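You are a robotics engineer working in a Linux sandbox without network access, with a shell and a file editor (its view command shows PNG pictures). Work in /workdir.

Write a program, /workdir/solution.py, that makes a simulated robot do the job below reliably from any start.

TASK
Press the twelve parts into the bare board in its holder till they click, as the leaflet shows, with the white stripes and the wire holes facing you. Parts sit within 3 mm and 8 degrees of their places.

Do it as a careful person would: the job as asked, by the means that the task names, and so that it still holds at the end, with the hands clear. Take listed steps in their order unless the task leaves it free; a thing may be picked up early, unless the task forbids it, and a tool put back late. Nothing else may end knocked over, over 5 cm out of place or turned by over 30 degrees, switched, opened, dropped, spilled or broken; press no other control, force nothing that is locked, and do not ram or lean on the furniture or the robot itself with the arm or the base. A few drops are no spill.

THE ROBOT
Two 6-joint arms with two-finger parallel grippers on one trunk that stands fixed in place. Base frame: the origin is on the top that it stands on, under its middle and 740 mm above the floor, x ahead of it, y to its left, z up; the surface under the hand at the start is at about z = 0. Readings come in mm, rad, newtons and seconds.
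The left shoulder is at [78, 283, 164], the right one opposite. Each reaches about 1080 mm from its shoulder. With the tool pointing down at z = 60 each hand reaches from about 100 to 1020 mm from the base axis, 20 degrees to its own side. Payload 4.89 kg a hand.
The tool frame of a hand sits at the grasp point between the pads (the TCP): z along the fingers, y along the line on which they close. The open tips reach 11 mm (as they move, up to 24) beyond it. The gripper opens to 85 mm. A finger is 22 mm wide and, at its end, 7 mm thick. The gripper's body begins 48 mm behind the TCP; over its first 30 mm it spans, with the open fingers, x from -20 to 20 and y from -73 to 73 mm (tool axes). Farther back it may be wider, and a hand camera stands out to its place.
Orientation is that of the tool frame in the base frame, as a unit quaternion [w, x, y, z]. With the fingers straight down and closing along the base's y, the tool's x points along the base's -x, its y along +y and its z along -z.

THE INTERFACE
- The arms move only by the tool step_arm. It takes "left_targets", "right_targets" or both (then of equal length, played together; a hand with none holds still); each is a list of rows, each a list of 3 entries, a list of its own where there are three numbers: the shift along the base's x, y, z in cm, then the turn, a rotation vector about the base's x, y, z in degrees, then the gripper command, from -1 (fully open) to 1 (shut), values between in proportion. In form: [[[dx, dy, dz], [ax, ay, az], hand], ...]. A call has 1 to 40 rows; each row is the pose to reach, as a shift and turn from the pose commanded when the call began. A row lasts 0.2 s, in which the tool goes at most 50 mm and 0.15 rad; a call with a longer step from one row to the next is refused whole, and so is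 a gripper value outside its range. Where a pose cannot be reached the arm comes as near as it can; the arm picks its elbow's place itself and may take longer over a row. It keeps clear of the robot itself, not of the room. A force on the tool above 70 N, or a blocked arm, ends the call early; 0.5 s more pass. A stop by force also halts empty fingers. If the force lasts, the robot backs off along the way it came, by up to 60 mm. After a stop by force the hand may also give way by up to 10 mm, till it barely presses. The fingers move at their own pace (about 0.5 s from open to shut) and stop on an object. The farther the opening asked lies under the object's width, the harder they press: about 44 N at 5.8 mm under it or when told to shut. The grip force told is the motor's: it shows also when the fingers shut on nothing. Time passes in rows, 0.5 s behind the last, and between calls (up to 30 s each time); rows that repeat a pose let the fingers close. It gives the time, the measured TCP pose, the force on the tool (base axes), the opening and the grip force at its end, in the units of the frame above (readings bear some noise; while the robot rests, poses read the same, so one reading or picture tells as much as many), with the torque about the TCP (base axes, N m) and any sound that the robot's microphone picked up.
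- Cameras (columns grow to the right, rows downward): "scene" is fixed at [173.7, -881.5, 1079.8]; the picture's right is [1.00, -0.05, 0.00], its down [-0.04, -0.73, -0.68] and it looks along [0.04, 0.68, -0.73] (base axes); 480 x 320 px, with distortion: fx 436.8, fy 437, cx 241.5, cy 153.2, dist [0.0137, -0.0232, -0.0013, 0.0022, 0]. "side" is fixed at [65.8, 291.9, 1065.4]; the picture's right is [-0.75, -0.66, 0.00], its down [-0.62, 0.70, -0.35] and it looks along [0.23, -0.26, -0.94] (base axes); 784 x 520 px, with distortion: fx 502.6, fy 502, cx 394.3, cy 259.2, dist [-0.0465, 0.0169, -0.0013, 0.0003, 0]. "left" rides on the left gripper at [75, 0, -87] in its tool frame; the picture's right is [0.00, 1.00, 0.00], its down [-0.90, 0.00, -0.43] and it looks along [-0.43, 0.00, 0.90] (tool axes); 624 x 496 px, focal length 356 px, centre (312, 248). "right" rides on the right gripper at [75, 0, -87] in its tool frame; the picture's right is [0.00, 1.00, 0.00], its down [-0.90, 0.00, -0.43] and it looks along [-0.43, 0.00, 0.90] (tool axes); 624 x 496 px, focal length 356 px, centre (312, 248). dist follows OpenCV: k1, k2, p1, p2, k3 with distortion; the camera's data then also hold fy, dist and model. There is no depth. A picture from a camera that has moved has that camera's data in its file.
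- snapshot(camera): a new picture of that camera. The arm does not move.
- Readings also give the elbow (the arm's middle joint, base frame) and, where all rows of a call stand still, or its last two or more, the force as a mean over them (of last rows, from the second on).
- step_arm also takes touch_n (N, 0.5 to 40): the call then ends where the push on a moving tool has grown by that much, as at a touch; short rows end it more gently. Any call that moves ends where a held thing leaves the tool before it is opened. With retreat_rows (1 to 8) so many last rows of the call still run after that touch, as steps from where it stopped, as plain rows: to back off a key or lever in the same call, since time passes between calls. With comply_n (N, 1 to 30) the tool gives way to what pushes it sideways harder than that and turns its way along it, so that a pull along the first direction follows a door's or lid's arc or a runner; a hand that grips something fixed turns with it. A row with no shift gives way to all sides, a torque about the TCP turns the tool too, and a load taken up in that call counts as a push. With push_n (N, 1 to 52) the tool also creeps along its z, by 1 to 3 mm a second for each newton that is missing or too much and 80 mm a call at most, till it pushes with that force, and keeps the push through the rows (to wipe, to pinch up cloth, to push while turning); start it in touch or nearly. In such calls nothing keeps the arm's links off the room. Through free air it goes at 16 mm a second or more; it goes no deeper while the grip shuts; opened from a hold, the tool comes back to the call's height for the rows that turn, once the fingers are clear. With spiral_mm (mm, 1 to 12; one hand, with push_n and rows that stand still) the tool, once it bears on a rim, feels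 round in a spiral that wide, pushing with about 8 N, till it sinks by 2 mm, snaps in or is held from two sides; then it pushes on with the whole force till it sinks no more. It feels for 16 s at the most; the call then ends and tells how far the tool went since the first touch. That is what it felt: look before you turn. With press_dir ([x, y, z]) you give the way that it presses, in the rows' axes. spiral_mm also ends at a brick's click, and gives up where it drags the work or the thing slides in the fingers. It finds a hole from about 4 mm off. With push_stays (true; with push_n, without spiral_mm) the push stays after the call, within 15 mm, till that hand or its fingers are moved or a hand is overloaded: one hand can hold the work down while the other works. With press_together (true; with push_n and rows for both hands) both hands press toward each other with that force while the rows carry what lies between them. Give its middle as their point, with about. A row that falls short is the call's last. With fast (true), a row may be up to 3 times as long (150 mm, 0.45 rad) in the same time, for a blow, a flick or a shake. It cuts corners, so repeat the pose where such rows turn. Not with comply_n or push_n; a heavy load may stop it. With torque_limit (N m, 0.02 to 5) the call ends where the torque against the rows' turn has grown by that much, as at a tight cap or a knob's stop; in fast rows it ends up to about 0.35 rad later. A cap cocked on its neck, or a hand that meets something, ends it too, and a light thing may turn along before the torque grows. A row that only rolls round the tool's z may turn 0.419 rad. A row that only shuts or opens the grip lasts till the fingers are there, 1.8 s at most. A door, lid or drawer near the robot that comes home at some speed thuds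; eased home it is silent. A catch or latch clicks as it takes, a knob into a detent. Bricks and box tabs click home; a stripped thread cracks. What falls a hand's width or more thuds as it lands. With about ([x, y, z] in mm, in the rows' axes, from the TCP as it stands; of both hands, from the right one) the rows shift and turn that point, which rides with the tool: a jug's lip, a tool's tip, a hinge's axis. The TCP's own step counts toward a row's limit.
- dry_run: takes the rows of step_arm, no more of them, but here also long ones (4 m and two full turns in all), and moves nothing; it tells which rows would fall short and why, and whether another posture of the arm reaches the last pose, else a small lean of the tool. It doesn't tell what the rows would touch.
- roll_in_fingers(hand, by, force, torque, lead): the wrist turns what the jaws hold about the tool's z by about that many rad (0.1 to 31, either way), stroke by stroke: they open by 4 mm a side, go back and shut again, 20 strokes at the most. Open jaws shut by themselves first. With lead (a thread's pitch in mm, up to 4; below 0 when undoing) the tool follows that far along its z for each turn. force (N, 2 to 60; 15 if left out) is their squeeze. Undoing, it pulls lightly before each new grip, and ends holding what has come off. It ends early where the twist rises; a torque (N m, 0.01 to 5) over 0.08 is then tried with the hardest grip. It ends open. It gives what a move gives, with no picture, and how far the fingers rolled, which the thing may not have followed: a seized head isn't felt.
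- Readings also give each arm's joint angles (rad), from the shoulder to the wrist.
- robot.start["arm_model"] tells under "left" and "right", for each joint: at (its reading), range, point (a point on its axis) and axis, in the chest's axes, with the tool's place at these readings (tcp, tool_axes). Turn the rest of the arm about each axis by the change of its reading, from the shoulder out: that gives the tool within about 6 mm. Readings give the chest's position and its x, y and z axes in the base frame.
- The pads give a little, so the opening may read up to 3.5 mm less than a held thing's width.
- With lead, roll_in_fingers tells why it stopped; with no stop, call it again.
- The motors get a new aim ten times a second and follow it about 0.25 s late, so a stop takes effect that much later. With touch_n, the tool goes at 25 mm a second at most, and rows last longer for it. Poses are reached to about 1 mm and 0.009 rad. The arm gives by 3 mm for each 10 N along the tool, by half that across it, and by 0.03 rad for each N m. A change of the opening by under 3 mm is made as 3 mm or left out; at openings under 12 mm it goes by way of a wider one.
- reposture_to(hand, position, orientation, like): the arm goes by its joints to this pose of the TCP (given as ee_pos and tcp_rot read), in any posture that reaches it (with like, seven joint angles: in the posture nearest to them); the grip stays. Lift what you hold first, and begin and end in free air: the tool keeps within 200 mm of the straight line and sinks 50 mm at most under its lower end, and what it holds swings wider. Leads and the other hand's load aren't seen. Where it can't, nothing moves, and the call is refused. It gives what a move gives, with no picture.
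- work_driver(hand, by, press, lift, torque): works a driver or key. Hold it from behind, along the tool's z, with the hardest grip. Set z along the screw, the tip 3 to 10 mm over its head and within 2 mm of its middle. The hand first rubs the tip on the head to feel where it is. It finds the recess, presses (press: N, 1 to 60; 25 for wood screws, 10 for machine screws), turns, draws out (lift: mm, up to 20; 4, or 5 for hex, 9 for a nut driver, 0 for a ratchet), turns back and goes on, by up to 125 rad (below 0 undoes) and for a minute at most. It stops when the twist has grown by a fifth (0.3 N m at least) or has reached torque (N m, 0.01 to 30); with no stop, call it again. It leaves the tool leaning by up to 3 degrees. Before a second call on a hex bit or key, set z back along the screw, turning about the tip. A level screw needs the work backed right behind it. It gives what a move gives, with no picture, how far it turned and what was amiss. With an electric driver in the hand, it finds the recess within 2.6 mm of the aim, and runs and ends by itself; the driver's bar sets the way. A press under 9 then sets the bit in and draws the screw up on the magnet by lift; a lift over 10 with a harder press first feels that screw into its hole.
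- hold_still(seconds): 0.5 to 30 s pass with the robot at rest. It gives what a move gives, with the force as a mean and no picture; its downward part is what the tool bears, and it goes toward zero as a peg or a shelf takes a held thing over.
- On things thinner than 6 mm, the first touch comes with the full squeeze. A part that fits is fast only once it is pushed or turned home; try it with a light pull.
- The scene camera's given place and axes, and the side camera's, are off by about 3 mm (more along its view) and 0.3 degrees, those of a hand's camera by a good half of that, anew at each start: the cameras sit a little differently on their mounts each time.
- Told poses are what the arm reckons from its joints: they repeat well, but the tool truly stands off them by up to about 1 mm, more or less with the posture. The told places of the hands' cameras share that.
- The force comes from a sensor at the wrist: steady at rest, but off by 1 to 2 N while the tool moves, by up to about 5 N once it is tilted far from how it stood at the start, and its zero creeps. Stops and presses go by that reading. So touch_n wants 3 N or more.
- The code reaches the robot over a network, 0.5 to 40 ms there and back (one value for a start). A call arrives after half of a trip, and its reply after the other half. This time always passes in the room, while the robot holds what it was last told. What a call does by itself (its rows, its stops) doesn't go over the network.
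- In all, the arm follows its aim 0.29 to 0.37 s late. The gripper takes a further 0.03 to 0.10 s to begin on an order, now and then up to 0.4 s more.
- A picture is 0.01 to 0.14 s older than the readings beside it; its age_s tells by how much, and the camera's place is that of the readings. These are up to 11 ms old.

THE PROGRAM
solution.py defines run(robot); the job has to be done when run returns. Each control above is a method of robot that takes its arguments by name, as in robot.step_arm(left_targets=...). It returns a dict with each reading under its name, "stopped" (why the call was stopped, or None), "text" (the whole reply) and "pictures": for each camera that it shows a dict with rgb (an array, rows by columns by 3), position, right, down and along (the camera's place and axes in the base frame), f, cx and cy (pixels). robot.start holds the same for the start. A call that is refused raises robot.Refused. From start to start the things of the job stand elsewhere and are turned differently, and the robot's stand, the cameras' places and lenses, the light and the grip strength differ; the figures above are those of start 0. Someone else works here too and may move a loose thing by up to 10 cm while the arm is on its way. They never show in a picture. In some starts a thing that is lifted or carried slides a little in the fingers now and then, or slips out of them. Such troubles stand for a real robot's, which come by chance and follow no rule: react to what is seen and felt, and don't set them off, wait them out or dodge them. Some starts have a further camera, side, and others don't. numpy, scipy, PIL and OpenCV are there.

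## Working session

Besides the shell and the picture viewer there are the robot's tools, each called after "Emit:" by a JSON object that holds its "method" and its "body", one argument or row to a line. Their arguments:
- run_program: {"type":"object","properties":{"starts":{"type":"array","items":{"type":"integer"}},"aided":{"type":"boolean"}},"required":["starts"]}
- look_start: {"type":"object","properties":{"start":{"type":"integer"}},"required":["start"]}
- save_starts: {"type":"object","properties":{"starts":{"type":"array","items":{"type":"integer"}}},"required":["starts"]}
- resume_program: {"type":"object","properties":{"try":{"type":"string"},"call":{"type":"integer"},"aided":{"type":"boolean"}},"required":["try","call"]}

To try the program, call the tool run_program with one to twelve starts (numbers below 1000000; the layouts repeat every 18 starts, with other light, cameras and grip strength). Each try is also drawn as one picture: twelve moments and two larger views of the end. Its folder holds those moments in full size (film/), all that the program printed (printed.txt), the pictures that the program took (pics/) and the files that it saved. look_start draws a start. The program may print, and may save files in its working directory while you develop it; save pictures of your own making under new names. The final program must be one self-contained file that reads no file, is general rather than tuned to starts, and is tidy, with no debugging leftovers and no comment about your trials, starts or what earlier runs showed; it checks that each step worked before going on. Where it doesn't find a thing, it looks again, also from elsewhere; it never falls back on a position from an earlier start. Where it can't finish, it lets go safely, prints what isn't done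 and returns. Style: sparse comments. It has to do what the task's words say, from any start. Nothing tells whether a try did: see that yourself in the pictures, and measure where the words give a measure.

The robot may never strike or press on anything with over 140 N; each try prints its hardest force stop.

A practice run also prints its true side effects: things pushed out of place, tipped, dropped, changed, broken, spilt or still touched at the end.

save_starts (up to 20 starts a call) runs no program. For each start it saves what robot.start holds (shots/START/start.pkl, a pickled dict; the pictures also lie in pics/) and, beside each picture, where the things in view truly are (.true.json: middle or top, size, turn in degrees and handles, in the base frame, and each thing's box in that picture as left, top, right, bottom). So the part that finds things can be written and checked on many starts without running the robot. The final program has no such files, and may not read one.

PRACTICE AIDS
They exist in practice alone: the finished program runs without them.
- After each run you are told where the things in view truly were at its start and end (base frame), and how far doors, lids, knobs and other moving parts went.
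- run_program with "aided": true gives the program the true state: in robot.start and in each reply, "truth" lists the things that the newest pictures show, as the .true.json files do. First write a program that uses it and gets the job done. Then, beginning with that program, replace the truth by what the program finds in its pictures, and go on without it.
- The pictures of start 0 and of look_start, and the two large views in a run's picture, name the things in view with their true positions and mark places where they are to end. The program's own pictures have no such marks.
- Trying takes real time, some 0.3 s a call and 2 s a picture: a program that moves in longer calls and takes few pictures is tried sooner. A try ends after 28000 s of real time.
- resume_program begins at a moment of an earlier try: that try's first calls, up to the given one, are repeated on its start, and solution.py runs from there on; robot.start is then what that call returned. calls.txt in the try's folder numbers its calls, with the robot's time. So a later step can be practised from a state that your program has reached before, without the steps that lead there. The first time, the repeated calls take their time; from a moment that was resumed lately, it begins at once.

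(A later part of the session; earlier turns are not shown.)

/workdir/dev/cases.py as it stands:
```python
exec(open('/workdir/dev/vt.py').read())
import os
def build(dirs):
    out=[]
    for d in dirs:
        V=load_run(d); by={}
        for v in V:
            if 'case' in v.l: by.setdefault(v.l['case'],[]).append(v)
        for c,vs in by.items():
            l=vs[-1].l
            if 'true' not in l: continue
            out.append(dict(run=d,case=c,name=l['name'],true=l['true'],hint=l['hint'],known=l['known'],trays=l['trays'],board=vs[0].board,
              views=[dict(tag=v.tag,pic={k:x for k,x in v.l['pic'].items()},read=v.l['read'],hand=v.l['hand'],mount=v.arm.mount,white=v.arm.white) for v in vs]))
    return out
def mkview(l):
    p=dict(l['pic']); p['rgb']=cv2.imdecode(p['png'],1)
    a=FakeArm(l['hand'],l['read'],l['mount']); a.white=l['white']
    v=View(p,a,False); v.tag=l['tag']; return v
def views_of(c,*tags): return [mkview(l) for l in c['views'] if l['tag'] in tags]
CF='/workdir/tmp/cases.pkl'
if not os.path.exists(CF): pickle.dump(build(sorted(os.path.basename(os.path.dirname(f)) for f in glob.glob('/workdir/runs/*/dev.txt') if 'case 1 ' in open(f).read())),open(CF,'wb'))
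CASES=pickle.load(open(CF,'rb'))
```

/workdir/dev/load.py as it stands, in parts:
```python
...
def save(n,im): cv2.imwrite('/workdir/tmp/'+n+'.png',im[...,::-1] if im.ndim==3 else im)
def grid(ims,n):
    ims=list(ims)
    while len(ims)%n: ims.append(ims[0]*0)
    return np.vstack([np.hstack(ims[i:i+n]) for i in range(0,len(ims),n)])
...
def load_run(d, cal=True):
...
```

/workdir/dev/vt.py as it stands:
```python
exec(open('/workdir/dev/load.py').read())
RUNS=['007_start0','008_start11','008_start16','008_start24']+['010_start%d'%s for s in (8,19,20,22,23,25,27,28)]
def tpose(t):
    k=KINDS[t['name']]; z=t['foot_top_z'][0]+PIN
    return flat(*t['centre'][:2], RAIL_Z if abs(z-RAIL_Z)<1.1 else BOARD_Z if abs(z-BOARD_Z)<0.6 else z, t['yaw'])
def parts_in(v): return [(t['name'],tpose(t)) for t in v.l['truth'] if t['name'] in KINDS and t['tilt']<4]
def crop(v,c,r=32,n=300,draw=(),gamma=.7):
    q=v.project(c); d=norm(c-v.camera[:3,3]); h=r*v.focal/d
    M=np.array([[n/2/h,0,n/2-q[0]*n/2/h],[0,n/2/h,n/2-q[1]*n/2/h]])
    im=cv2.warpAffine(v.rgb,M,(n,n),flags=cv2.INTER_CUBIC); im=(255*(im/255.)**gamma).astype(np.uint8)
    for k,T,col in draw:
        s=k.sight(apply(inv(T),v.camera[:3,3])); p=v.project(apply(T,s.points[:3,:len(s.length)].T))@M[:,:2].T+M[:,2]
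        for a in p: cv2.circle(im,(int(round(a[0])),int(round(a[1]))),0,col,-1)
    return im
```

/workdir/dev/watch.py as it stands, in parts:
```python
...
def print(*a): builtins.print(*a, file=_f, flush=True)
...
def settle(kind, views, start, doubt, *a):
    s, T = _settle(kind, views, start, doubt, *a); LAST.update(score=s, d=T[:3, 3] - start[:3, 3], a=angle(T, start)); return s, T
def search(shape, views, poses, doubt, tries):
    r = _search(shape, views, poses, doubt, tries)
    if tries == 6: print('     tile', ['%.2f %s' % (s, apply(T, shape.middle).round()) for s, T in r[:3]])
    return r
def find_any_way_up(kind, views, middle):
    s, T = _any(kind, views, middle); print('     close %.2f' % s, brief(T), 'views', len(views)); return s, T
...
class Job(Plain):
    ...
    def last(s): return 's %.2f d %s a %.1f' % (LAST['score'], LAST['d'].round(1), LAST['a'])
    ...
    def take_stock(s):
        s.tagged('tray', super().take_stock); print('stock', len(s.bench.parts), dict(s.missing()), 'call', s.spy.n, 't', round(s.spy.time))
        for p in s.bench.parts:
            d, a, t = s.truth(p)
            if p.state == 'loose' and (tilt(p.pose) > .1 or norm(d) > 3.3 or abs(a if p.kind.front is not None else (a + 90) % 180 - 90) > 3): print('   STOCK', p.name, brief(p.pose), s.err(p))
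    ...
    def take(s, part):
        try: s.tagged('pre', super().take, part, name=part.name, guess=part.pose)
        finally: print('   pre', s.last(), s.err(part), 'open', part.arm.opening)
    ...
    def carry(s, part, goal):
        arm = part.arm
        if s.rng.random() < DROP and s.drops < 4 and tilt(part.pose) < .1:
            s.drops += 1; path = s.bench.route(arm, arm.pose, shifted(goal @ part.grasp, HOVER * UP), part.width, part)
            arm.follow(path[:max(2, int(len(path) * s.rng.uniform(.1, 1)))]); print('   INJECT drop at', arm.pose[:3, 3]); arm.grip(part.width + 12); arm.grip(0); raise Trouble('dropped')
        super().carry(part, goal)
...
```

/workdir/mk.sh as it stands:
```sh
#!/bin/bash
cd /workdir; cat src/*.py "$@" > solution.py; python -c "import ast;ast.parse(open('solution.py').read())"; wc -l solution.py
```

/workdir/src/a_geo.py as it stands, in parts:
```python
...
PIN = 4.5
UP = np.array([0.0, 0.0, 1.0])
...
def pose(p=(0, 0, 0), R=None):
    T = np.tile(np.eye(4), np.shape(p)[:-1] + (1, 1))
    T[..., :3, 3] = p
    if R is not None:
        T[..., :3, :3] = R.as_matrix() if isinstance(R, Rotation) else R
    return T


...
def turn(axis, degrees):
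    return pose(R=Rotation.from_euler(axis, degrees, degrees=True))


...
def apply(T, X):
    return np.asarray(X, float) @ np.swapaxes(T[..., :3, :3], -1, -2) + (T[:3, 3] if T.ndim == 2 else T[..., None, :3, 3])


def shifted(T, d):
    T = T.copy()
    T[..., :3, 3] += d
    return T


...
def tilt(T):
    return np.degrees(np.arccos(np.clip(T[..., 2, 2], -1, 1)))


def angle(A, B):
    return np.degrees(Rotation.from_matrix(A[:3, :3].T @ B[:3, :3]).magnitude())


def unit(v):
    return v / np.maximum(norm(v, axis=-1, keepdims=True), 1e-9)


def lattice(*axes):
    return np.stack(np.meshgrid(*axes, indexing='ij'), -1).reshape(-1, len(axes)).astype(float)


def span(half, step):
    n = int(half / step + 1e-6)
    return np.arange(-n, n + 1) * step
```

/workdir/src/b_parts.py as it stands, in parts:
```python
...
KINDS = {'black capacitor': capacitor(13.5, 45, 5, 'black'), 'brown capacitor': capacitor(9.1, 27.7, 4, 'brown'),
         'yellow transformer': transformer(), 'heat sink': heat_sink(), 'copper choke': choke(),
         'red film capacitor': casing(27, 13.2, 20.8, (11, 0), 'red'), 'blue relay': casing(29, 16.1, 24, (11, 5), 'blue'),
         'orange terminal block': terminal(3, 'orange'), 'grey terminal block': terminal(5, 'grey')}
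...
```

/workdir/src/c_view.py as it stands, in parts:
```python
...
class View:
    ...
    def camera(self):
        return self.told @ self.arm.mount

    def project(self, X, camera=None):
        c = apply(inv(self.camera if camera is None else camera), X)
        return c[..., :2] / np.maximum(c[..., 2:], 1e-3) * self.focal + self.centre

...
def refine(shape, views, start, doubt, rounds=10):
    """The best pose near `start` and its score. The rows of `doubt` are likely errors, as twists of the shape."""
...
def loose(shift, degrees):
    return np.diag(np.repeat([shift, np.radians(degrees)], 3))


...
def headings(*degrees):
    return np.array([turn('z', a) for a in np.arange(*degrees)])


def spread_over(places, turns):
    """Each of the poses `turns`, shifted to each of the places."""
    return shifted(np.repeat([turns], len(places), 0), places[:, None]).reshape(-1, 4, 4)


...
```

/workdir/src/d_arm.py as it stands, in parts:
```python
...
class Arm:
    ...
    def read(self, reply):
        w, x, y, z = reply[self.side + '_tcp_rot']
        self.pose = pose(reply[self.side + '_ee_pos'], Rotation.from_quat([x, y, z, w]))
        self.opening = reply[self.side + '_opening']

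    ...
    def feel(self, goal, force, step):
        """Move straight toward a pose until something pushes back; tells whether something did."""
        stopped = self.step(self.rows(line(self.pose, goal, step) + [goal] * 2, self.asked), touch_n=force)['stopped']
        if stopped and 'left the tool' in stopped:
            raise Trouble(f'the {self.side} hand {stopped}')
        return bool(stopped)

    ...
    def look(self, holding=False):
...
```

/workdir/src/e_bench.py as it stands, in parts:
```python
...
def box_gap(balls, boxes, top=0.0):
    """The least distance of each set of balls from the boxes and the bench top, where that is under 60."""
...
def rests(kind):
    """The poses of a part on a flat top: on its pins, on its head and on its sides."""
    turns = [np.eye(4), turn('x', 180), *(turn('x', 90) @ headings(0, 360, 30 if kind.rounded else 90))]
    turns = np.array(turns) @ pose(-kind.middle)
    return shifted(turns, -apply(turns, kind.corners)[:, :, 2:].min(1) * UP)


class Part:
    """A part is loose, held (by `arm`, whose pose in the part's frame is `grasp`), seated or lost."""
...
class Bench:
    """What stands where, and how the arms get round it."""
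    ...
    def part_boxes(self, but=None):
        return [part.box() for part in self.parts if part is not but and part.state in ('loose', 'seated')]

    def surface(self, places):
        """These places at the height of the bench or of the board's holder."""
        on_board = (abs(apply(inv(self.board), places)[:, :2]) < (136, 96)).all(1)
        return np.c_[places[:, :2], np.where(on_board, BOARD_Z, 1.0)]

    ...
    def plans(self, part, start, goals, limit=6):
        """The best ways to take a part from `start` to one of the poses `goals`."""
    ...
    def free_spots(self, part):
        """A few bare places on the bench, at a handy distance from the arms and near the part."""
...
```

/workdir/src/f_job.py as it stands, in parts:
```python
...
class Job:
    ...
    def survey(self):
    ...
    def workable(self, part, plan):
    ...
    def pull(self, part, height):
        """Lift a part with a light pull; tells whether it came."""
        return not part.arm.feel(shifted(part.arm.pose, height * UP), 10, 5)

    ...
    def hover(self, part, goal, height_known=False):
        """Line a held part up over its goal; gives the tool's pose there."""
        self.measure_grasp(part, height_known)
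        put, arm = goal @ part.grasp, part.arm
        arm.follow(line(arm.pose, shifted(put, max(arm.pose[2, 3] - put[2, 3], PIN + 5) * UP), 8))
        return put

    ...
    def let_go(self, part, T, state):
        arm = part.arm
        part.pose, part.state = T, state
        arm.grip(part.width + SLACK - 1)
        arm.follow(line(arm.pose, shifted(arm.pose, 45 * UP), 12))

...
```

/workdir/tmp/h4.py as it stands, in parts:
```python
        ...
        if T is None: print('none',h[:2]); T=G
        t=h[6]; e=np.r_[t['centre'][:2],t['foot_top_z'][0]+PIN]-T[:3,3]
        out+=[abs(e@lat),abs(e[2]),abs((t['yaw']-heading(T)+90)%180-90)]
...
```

```bash
cd /workdir; cat > tmp/gt.py <<'EOF'
exec(open('/workdir/dev/cases.py').read())
import sys
A=Rotation.random(400000,random_state=1).as_matrix(); hd=np.degrees(np.arctan2(A[:,1,0],A[:,0,0])); tl=np.degrees(np.arccos(A[:,2,2]))
out={}
for i,c in list(enumerate(CASES))[int(sys.argv[1])::2]:
    t=c['true']; k=KINDS[c['name']]; V=views_of(c,'close','side'); size=np.array(t['size'])
    ext=abs(A[:,2,:])@size
    ok=(abs(tl-t['tilt'])<4)&(abs(ext-np.ptp(t['foot_top_z']))<3)&((abs((hd-t['yaw']+180)%360-180)*np.hypot(A[:,0,0],A[:,1,0])<5))
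    R=A[ok][:1500]; mid=[0,0,(k.size[2]-PIN)/2]
    poses=spread_over(t['centre']+lattice(span(1,1),span(1,1),[0]),pose(np.zeros((len(R),3)),R)@pose(-np.array(mid)))
    r=search(k,V,poses,loose(1.2,3),4)
    s,T=r[0]
    if k.rounded: s,T=settle(k,V,T,loose(.6,1.5))
    out[i]=(s,T); print(i,c['name'][:6],ok.sum(),['%.2f'%x[0] for x in r],(apply(T,mid)-t['centre']).round(1),'%.0f'%(tilt(T)-t['tilt']))
pickle.dump(out,open('tmp/gt%s.pkl'%sys.argv[1],'wb'))
EOF
export OMP_NUM_THREADS=1; python tmp/gt.py 0 > tmp/o0 & python tmp/gt.py 1 > tmp/o1; wait; sort -n tmp/o0 tmp/o1 | tr -d "'" | paste - - | cut -c1-170
cat > tmp/v.py <<'EOF'
exec(open('/workdir/dev/cases.py').read())
G={**pickle.load(open('tmp/gt0.pkl','rb')),**pickle.load(open('tmp/gt1.pkl','rb'))}
ims=[]
for i,c in enumerate(CASES):
    v=views_of(c,'close')[1]; k=KINDS[c['name']]; T=G[i][1]
    ims.append(cv2.putText(crop(v,apply(T,k.middle),k.radius*1.15,170,[(k,T,(0,255,0))]),str(i),(2,14),0,.5,(255,255,0)))
save('a',grid(ims,8))
EOF
python tmp/v.py
```

```text
0 copper 31 [0.39, 0.16] [-0.4 -0.4 -1. ] 0	1 brown  11 [0.47] [0.5 0.3 0.3] -1
2 black  704 [0.39, 0.38, 0.30, 0.24] [-0.4 -0.3 -0.7] 0	3 black  848 [0.45, 0.44, 0.44, 0.44] [ 0.4 -1.  -1. ] -0
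4 copper 975 [0.36, 0.36, 0.20, 0.18] [-0.3 -1.1  0.1] -1	5 brown  1408 [0.44, 0.41, 0.39, 0.39] [-0.4 -0.5 -0.3] 0
6 black  724 [0.37, 0.35, 0.35, 0.28] [ 0.7 -1.1  0.7] 0	7 blue r 40 [0.59, 0.54] [ 1.3 -0.1  0.1] 0
8 black  293 [0.46, 0.29, 0.20, 0.18] [-0.7 -1.4 -0.8] -1	9 heat s 60 [0.52, 0.32] [ 1.2 -0.5  0.5] -0
10 grey t 103 [0.49, 0.32] [-0.3 -1.  -0.2] -0	11 orange 1347 [0.54, 0.49, 0.48, 0.27] [-0.1 -1.5 -0.7] 1
12 copper 33 [0.41, 0.22] [-1.4 -0.2 -0.2] 1	13 brown  1249 [0.44, 0.32, 0.29, 0.28] [-1.9  0.4 -0.7] -0
14 brown  1342 [0.49, 0.47, 0.46, 0.46] [-1.3  0.   0.3] 0	15 black  15 [0.54] [-1.3  0.   0.2] 0
16 grey t 55 [0.52, 0.29] [ 0.2 -0.3 -0.3] 0	17 brown  1090 [0.56, 0.43, 0.38, 0.38] [ 0.4 -0.7  0.3] 1
18 brown  1558 [0.46, 0.40, 0.32, 0.29] [ 0.6 -1.  -0.7] 1	19 blue r 39 [0.60, 0.53] [-1.3 -0.2 -0.8] -0
20 orange 54 [0.58, 0.53] [-1.7 -1.  -0.5] 1	21 heat s 17 [0.55, 0.46] [-1.  -0.4 -0.2] -0
22 black  1328 [0.54, 0.34, 0.32, 0.31] [-0.6  0.4 -0.1] 1	23 black  856 [0.51, 0.34, 0.33, 0.32] [-0.4  0.1 -0.3] 0
24 copper 35 [0.45, 0.32] [ 1.   0.1 -0.9] -0	25 brown  1524 [0.45, 0.40, 0.40, 0.39] [ 0.7  0.6 -1.4] -0
26 brown  1610 [0.41, 0.38, 0.38, 0.36] [0.1 0.2 0.3] -0	27 black  11 [0.56] [0.3 0.1 0.1] 0
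28 blue r 41 [0.58, 0.54] [ 0.6  0.7 -1.2] -0	29 grey t 90 [0.53, 0.36] [ 0.   1.2 -0.4] -1
30 brown  1376 [0.55, 0.44, 0.39, 0.33] [0.1 0.3 0.1] -2	31 brown  1431 [0.41, 0.35, 0.33, 0.28] [-0.5  0.5  0.1] -1
32 black  857 [0.42, 0.42, 0.40, 0.35] [-0.6  1.2 -0.1] -0	33 black  1069 [0.37, 0.33, 0.33, 0.32] [ 0.   1.8 -2.9] 0
34 heat s 55 [0.49, 0.26] [-0.4  0.6  0. ] 0	35 orange 51 [0.56, 0.41] [ 0.9 -0.1 -0.7] 0
36 yellow 65 [0.43] [ 0.7  0.9 -1.2] -0	37 red fi 1551 [0.55, 0.55, 0.52, 0.52] [ 0.6  0.6 -1.3] 1
38 copper 628 [0.40, 0.22, 0.21, 0.20] [0.4 0.8 0. ] 0	39 brown  1236 [0.44, 0.41, 0.38, 0.35] [ 0.1  0.7 -1. ] 1
40 brown  939 [0.50, 0.48, 0.46, 0.42] [ 1.1  0.5 -1. ] -1	41 black  168 [0.47, 0.16] [ 0.9  0.3 -0.8] -0
42 orange 1290 [0.58, 0.56, 0.51, 0.50] [ 0.2  0.6 -0.9] -0	43 heat s 70 [0.49, 0.33] [-0.7  0.3  0.6] -1
44 black  822 [0.43, 0.42, 0.40, 0.39] [-0.3 -0.2  0. ] 0	45 red fi 35 [0.59, 0.56] [-0.1  0.3 -0.5] 1
46 blue r 11 [0.50] [ 0.7  0.7 -0.8] -2	
```

View /workdir/tmp/a.png

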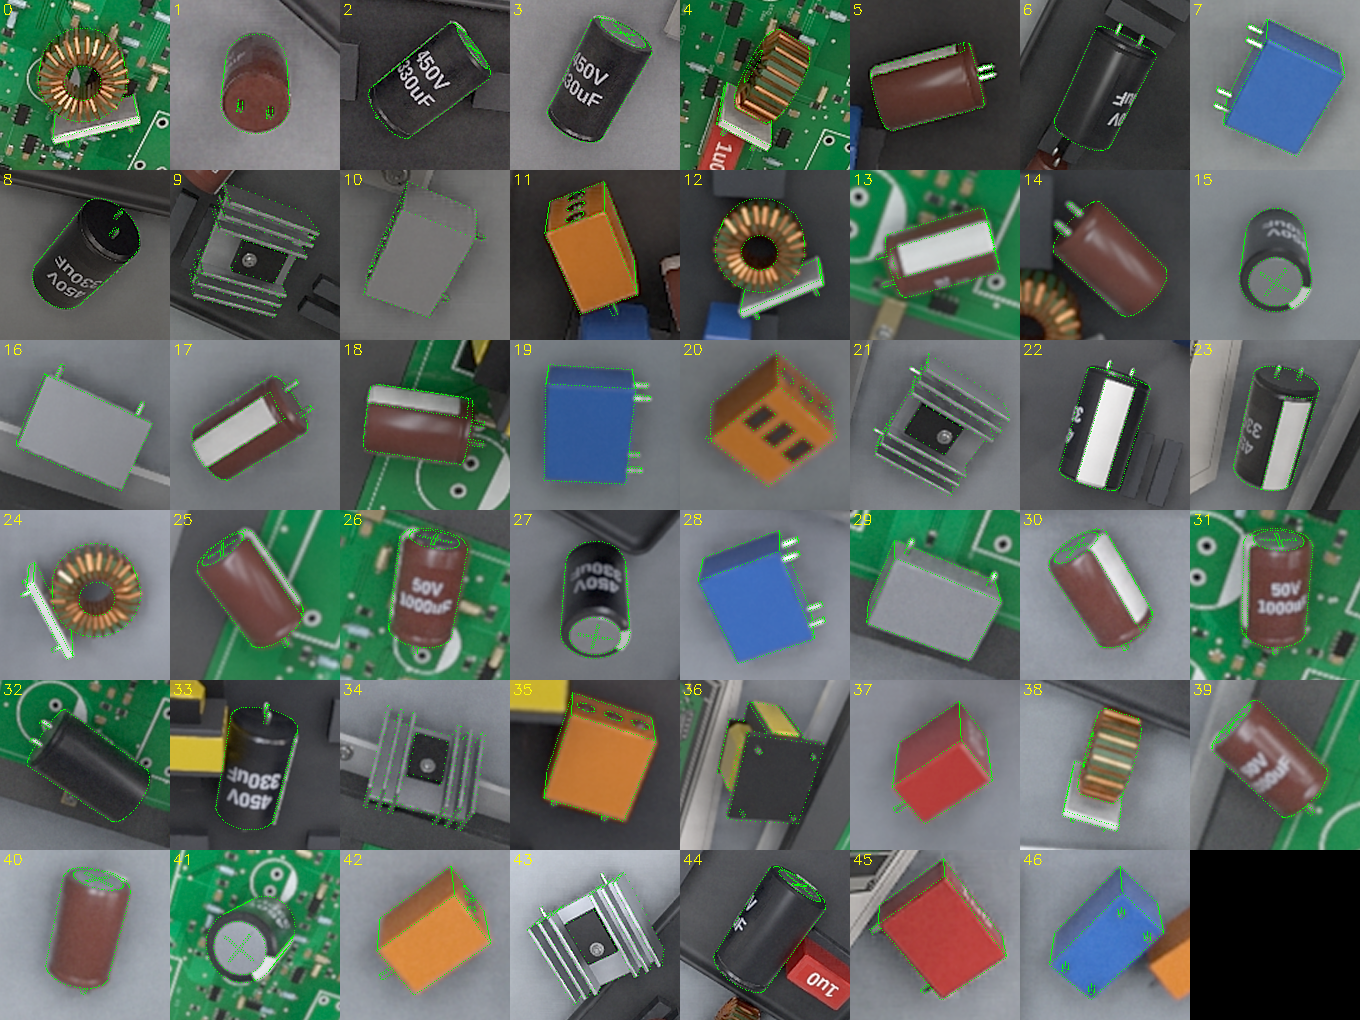

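```bash
cd /workdir; cat >> dev/cases.py <<'EOF'
GT={}
for _f in glob.glob('/workdir/tmp/gt[01].pkl'): GT.update(pickle.load(open(_f,'rb')))
def rot_err(k,T,G):
    """degrees off, up to the part's symmetry; and the axis error"""
    a=min(angle(T,G@turn('z',s)) for s in ((0,) if k.front is not None else (0,180)))
    return a,np.degrees(np.arccos(np.clip(T[:3,2]@G[:3,2],-1,1)))
def mkbench(c):
    b=Bench([]); b.board=c['board']; b.trays=c['trays']; b.parts=[]
    for n,T,st in c['known']:
        p=Part(n,T); p.state=st; b.parts.append(p)
    return b
EOF
cat > tmp/e1.py <<'EOF'
exec(open('/workdir/dev/cases.py').read())
import sys
for i,c in list(enumerate(CASES))[int(sys.argv[1])::2]:
    k=KINDS[c['name']]; G=GT[i][1]; m=apply(G,k.middle); rng=np.random.default_rng(i); out=[]
    for V in (views_of(c,'close'),views_of(c,'close','side')):
        t0=time.time(); s,T=find_any_way_up(k,V,m+rng.normal(size=3)*3)
        out.append('%.2f d%.1f r%3.0f ax%3.0f t%.0f'%(s,norm(apply(T,k.middle)-m),*rot_err(k,T,G),time.time()-t0))
    print(i,c['name'][:6],' | '.join(out))
EOF
export OMP_NUM_THREADS=1; python tmp/e1.py 0 > tmp/o0 & python tmp/e1.py 1 > tmp/o1; wait; sort -k2,2 -k1n tmp/o0 tmp/o1 | paste - - | cut -c1-170
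```

```text
2 black  0.35 d1.2 r100 ax  2 t6 | 0.39 d0.1 r  2 ax  0 t12	3 black  0.44 d0.4 r  1 ax  1 t6 | 0.45 d0.1 r  1 ax  0 t12
6 black  0.37 d8.3 r174 ax174 t6 | 0.37 d0.1 r  4 ax  0 t13	8 black  0.33 d0.2 r 76 ax  0 t5 | 0.45 d0.0 r  0 ax  0 t14
15 black  0.52 d0.2 r  1 ax  0 t8 | 0.54 d0.1 r  1 ax  0 t19	22 black  0.53 d1.1 r  2 ax  1 t7 | 0.48 d0.3 r  2 ax  0 t19
23 black  0.52 d1.4 r  5 ax  1 t8 | 0.51 d0.0 r  0 ax  0 t19	27 black  0.58 d0.3 r  0 ax  0 t8 | 0.56 d0.0 r  1 ax  0 t18
32 black  0.42 d0.8 r145 ax  0 t8 | 0.36 d0.2 r147 ax  0 t16	33 black  0.33 d1.7 r 72 ax  0 t7 | 0.35 d1.4 r  2 ax  1 t17
41 black  0.48 d0.5 r  1 ax  1 t8 | 0.46 d0.1 r  0 ax  0 t19	44 black  0.43 d0.6 r166 ax  0 t8 | 0.35 d0.2 r173 ax  0 t19
7 blue r 0.62 d0.1 r  1 ax  1 t5 | 0.59 d0.0 r  0 ax  0 t11	19 blue r 0.63 d0.2 r  1 ax  1 t7 | 0.60 d0.0 r  0 ax  0 t16
28 blue r 0.60 d0.3 r  1 ax  1 t7 | 0.58 d0.0 r  0 ax  0 t16	46 blue r 0.59 d4.6 r179 ax178 t7 | 0.57 d4.5 r180 ax180 t17
1 brown  0.47 d0.8 r  1 ax  0 t6 | 0.47 d0.2 r  1 ax  0 t12	5 brown  0.35 d0.4 r 66 ax  3 t5 | 0.45 d0.1 r  0 ax  0 t11
13 brown  0.46 d0.5 r  4 ax  2 t8 | 0.44 d0.3 r  1 ax  0 t18	14 brown  0.43 d0.4 r138 ax  1 t9 | 0.42 d0.1 r161 ax  1 t19
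17 brown  0.57 d0.4 r  2 ax  1 t8 | 0.55 d0.0 r  0 ax  0 t17	18 brown  0.49 d0.8 r  2 ax  2 t7 | 0.45 d0.4 r  3 ax  0 t17
25 brown  0.37 d1.5 r 72 ax  2 t8 | 0.44 d0.5 r  3 ax  1 t17	26 brown  0.41 d0.5 r  8 ax  1 t8 | 0.41 d0.1 r  2 ax  1 t16
30 brown  0.57 d0.4 r  3 ax  1 t8 | 0.54 d0.1 r  1 ax  0 t18	31 brown  0.43 d1.4 r  5 ax  1 t8 | 0.41 d0.1 r  1 ax  0 t18
39 brown  0.36 d0.4 r126 ax  1 t8 | 0.35 d0.2 r128 ax  1 t17	40 brown  0.48 d0.4 r  1 ax  1 t8 | 0.50 d0.2 r  1 ax  0 t18
0 copper 0.39 d0.8 r  1 ax  1 t6 | 0.39 d0.1 r  0 ax  0 t12	4 copper 0.40 d0.3 r  1 ax  1 t5 | 0.36 d0.0 r  0 ax  0 t12
12 copper 0.44 d0.2 r  1 ax  1 t7 | 0.41 d0.5 r  1 ax  1 t18	24 copper 0.45 d0.3 r  1 ax  1 t8 | 0.46 d0.1 r  0 ax  0 t17
38 copper 0.46 d0.7 r  0 ax  0 t8 | 0.41 d0.1 r  1 ax  0 t18	10 grey t 0.52 d0.2 r  1 ax  1 t10 | 0.48 d0.0 r  0 ax  0 t21
16 grey t 0.58 d0.7 r  0 ax  0 t7 | 0.52 d0.1 r  0 ax  0 t18	29 grey t 0.60 d0.3 r  1 ax  1 t9 | 0.53 d0.0 r  0 ax  0 t18
9 heat s 0.59 d0.5 r  1 ax  0 t6 | 0.52 d0.0 r  0 ax  0 t12	21 heat s 0.57 d0.3 r  0 ax  0 t7 | 0.55 d0.0 r  0 ax  0 t16
34 heat s 0.52 d0.3 r  1 ax  0 t7 | 0.50 d0.0 r  0 ax  0 t16	43 heat s 0.51 d0.2 r  1 ax  0 t7 | 0.49 d0.0 r  0 ax  0 t17
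11 orange 0.53 d0.1 r  0 ax  0 t7 | 0.54 d0.0 r  0 ax  0 t20	20 orange 0.59 d0.2 r  3 ax  1 t9 | 0.58 d0.3 r  4 ax  3 t18
35 orange 0.62 d0.4 r  1 ax  0 t8 | 0.56 d0.0 r  0 ax  0 t18	42 orange 0.59 d0.5 r  1 ax  1 t8 | 0.58 d0.1 r  0 ax  0 t19
37 red fi 0.57 d0.4 r  1 ax  1 t7 | 0.56 d0.1 r  0 ax  0 t17	45 red fi 0.61 d0.1 r  1 ax  1 t7 | 0.59 d0.0 r  0 ax  0 t16
36 yellow 0.45 d0.3 r  1 ax  0 t9 | 0.43 d0.0 r  0 ax  0 t18	
```

```bash
cd /workdir; cat > dev/probe.py <<'EOF'
def _run(spy):
    job = Job(spy); bench = job.bench; job.survey(); job.take_stock()
    for name in ('black capacitor', 'brown capacitor', 'red film capacitor', 'grey terminal block', 'heat sink', 'blue relay', 'copper choke'):
        part = [p for p in bench.parts if p.name == name][0]
        goals = spread_over(bench.free_spots(part), headings(0, 180, 45))
        plan = next(p for p in bench.plans(part, part.pose, goals) if job.workable(part, p))
        job.take(part); job.pull(part, 10); job.carry(part, plan.goal); arm = part.arm; put = job.hover(part, plan.goal)
        arm.feel(shifted(put, 7 * UP), 5, 5)
        for _ in range(2):
            r = arm.feel(shifted(put, -5 * UP), 4, 1.5); print(name, 'touch', r, (arm.pose @ inv(part.grasp))[2, 3], spy.last[arm.side + '_wrist_force'])
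        job.let_go(part, plan.goal, 'loose'); spy.hold_still(seconds=2); arm.look()
        print([t for t in spy.truth if t['name'] == name and norm(t['centre'] - part.middle) < 50], plan.goal[:3, 3])
EOF
./mk.sh dev/aid.py dev/watch.py dev/probe.py
```

```text
1447 solution.py
```

Emit:
{"method": "run_program", "body": {
  "starts": [36],
  "aided": true
}}

```text
start 36: the program ran to its end; ended at 374 s after 208 calls; force stops 0; side effects: none; picture: runs/017_start36/film.png
truly, at the start (base frame, mm): black capacitor middle [261.0, 409.0, 31.0], turned -83.0 degrees; black capacitor middle [346.0, -366.0, 31.0], turned 171.0 degrees; yellow transformer middle [277.0, 274.0, 27.0], turned 7.0 degrees; heat sink middle [368.0, -232.0, 28.0], turned -99.0 degrees; copper choke middle [202.0, 265.0, 26.0], turned -83.0 degrees; red film capacitor middle [293.0, -220.0, 19.0], turned -9.0 degrees; brown capacitor middle [194.0, 332.0, 23.0], turned 7.0 degrees; brown capacitor middle [357.0, -299.0, 23.0], turned -99.0 degrees; blue relay middle [269.0, 342.0, 21.0], turned -83.0 degrees; blue relay middle [271.0, -354.0, 21.0], turned -99.0 degrees; orange terminal block middle [185.0, 400.0, 20.0], turned -83.0 degrees; grey terminal block middle [282.0, -287.0, 20.0], turned -99.0 degrees; leaflet middle [563.0, 30.0, 133.0], turned -99.0 degrees; left parts tray middle [231.0, 337.0, 6.0], turned -83.0 degrees; right parts tray middle [319.0, -293.0, 6.0], turned -99.0 degrees
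truly, at the end (base frame, mm): black capacitor middle [420.0, 580.0, 20.0], turned -2.0 degrees; black capacitor middle [346.0, -366.0, 31.0], turned 171.0 degrees; yellow transformer middle [277.0, 274.0, 27.0], turned 7.0 degrees; heat sink middle [473.0, -300.0, 10.0], turned -90.0 degrees; copper choke middle [459.0, 501.0, 20.0], turned -44.0 degrees; red film capacitor middle [475.0, -379.0, 7.0], turned -89.0 degrees; brown capacitor middle [462.0, 359.0, 9.0], turned 1.0 degrees; brown capacitor middle [357.0, -299.0, 23.0], turned -99.0 degrees; blue relay middle [420.0, 300.0, 14.0], turned -90.0 degrees; blue relay middle [271.0, -354.0, 21.0], turned -99.0 degrees; orange terminal block middle [185.0, 400.0, 20.0], turned -83.0 degrees; grey terminal block middle [449.0, -510.0, 7.0], turned 135.0 degrees; left parts tray middle [231.0, 337.0, 6.0], turned -83.0 degrees; right parts tray middle [319.0, -293.0, 6.0], turned -99.0 degrees
```

```bash
cd /workdir; grep "touch\|centre\|Error\|^\[" runs/017_start36/dev.txt | cut -c1-200
```

```text
black capacitor touch True 3.175973846102039 [-0.6, 1.2, 1.4]
black capacitor touch True 3.175149773518598 [-0.7, 1.0, 1.5]
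[{'name': 'black capacitor', 'centre': [420.0, 580.0, 20.0], 'size': [27.0, 27.0, 49.0], 'yaw': -2.0, 'tilt': 0, 'foot_top_z': [-4.0, 45.0]}] [420.   579.22   0.  ]
brown capacitor touch True 5.24065568082964 [0.8, 0.7, 0.7]
brown capacitor touch True 5.24065568082964 [0.9, 0.6, 0.9]
[{'name': 'brown capacitor', 'centre': [462.0, 359.0, 9.0], 'size': [18.0, 18.0, 32.0], 'yaw': 1.0, 'tilt': 90, 'foot_top_z': [0.0, 18.0]}] [460.   379.22   0.  ]
red film capacitor touch True 4.41475900966455 [0.4, -0.4, 0.2]
red film capacitor touch True 4.4144842779174915 [-0.3, -0.5, 0.5]
[{'name': 'red film capacitor', 'centre': [475.0, -379.0, 7.0], 'size': [27.0, 13.0, 26.0], 'yaw': -89.0, 'tilt': 90, 'foot_top_z': [0.0, 13.0]}] [ 460.   -380.78    0.  ]
grey terminal block touch True 4.644909249504238 [-0.2, -0.1, 0.5]
grey terminal block touch True 4.644729002514147 [0.2, -0.7, 0.4]
[{'name': 'grey terminal block', 'centre': [449.0, -510.0, 7.0], 'size': [33.0, 14.0, 26.0], 'yaw': 135.0, 'tilt': 90, 'foot_top_z': [0.0, 14.0]}] [ 460.   -500.78    0.  ]
heat sink touch True 4.721067403551018 [0.6, 0.5, 0.4]
heat sink touch True 4.7201437792605745 [0.8, 0.1, 0.5]
[{'name': 'heat sink', 'centre': [473.0, -300.0, 10.0], 'size': [42.0, 20.0, 42.0], 'yaw': -90.0, 'tilt': 90, 'foot_top_z': [0.0, 20.0]}] [ 500.   -300.78    0.  ]
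blue relay touch True 4.039741206658338 [0.2, 0.5, 1.4]
blue relay touch True 3.9441897378471005 [0.3, -0.2, 1.4]
[{'name': 'blue relay', 'centre': [420.0, 300.0, 14.0], 'size': [29.0, 16.0, 28.0], 'yaw': -90.0, 'tilt': 0, 'foot_top_z': [0.0, 29.0]}] [420.   299.22   0.  ]
copper choke touch True 5.462957067329526 [0.7, 0.3, 1.3]
copper choke touch True 5.4688373834596575 [0.1, 0.5, 1.2]
[{'name': 'copper choke', 'centre': [459.0, 501.0, 20.0], 'size': [32.0, 20.0, 40.0], 'yaw': -44.0, 'tilt': 0, 'foot_top_z': [0.0, 40.0]}] [460.   499.22   0.  ]
```

```bash
cd /workdir; cat > tmp/tex.py <<'EOF'
exec(open('/workdir/dev/cases.py').read())
def unwrap(name,P,N,extra=()):
    acc=np.zeros(P.shape[:2]+(3,)); W=np.zeros(P.shape[:2]); k=KINDS[name]
    items=[(v,GT[i][1]) for i,c in enumerate(CASES) if c['name']==name and i not in (32,44,14,39) for v in views_of(c,'close','side')]+list(extra)
    for v,T in items:
        X=apply(T,P); w=np.maximum((unit(v.camera[:3,3]-X)*(N@T[:3,:3].T)).sum(-1)-.4,0)
        q=np.float32(v.project(X)); acc+=cv2.remap(v.rgb/v.arm.white,q[...,0],q[...,1],cv2.INTER_CUBIC)*w[...,None]; W+=w
    return np.uint8(np.clip(acc/(W[...,None]+1e-6),0,1.3)**.7*200)
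out=[]
for name in ('black capacitor','brown capacitor'):
    k=KINDS[name]; r,h=k.size[0]/2,k.size[2]; A,Z=np.meshgrid(np.radians(np.arange(-180,180,.5)),np.linspace(h,0,200))
    N=np.dstack([np.sin(A),-np.cos(A),0*A]); out.append(unwrap(name,N*r+Z[...,None]*UP,N))
V=[v for d in ('010_start8','010_start20') for v in load_run(d) if v.tag in('pre','after')]
row=[]
for name in ('blue relay','red film capacitor'):
    k=KINDS[name]; X,Y=np.meshgrid(np.arange(-18,18,.1),np.arange(10,-10,-.1)); P=np.dstack([X,Y,0*X+k.size[2]])
    ex=[(v,T) for v in V if v.l['name']==name for n,T in parts_in(v) if n==name and norm(T[:3,3]-v.l['guess'][:3,3])<9]
    row.append(unwrap(name,P,0*P+UP,ex[:2]))
save('a',np.vstack(out+[np.hstack(row)]))
EOF
python tmp/tex.py
```

```text
(no output)
```

View /workdir/tmp/a.png

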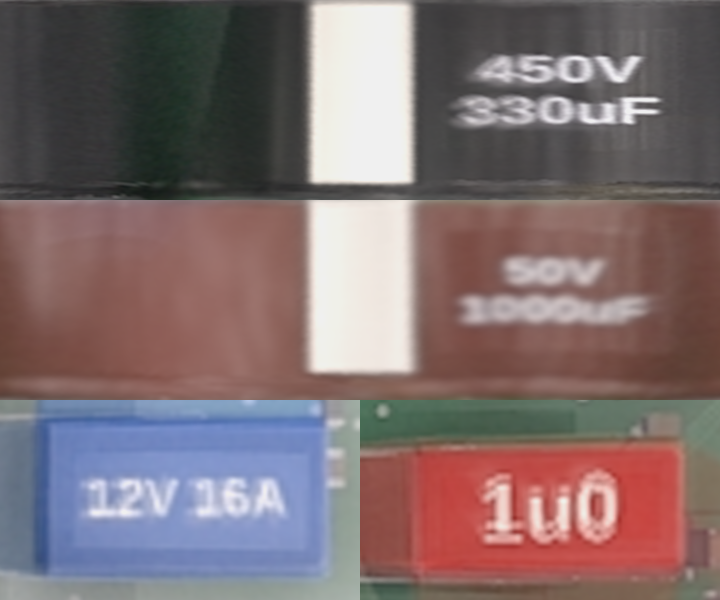

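```bash
cd /workdir; cat > tmp/e2.py <<'EOF'
exec(open('/workdir/dev/cases.py').read())
import sys
res=[]
for i,c in list(enumerate(CASES))[int(sys.argv[1])::2]:
    b=mkbench(c); b.parts.append(Part(c['name'],GT[i][1])); m=b.parts[-1].middle; V=views_of(c,'close','side')
    for name in ('black capacitor','grey terminal block','heat sink','brown capacitor')[:1+3*(i%4<2)]:
        k=KINDS[name]
        turns = (headings(0, 360, 20)[:, None] @ rests(k)[np.r_[:2, 2:len(rests(k)):1 + k.rounded]]).reshape(-1, 4, 4)
        places=b.surface(m+lattice(span(70,5),span(70,5),[0])); places=places[box_gap(np.c_[places+10*UP,0*places[:,0]][:,None],b.part_boxes(),-100)>8]+2*UP
        r=search(k,V[:3],spread_over(places,turns),loose(3,9),3)
        s,T=max((refine(k,V,T,loose(1.5,4)) for _,T in r),key=lambda x:x[0])
        res.append((i,name,r[0][0],s,T))
pickle.dump(res,open('tmp/f%s.pkl'%sys.argv[1],'wb'))
EOF
cat > tmp/v.py <<'EOF'
exec(open('/workdir/dev/cases.py').read())
R=pickle.load(open('tmp/f0.pkl','rb'))+pickle.load(open('tmp/f1.pkl','rb'))
for n in sorted({r[1] for r in R}): print(n,'3v',np.sort([r[2] for r in R if r[1]==n])[::-1][:8],'7v',np.sort([r[3] for r in R if r[1]==n])[::-1][:8])
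ims=[]
for i,n,s3,s,T in sorted([r for r in R if 'black' in r[1]],key=lambda r:-r[3])[:10]+sorted([r for r in R if 'black' not in r[1]],key=lambda r:-r[3])[:5]:
    k=KINDS[n]; v=views_of(CASES[i],'close')[0]; ims.append(cv2.putText(crop(v,apply(T,k.middle),50,250,[(k,T,(0,255,0))]),'%d %.2f low %.0f'%(i,s,apply(T,k.corners)[:,2].min()),(2,14),0,.5,(255,255,0)))
save('a',grid(ims,5))
EOF
export OMP_NUM_THREADS=1; python tmp/e2.py 0 & python tmp/e2.py 1; wait; python tmp/v.py
```

```text
black capacitor 3v [0.37 0.35 0.35 0.35 0.34 0.34 0.34 0.34] 7v [0.32 0.31 0.3  0.3  0.29 0.29 0.28 0.28]
brown capacitor 3v [0.42 0.35 0.28 0.27 0.27 0.27 0.27 0.26] 7v [0.41 0.25 0.24 0.23 0.23 0.22 0.21 0.21]
grey terminal block 3v [0.52 0.48 0.48 0.46 0.46 0.46 0.45 0.45] 7v [0.41 0.41 0.41 0.4  0.4  0.38 0.38 0.37]
heat sink 3v [0.4  0.39 0.38 0.38 0.38 0.38 0.37 0.37] 7v [0.31 0.31 0.29 0.29 0.29 0.28 0.28 0.28]
```

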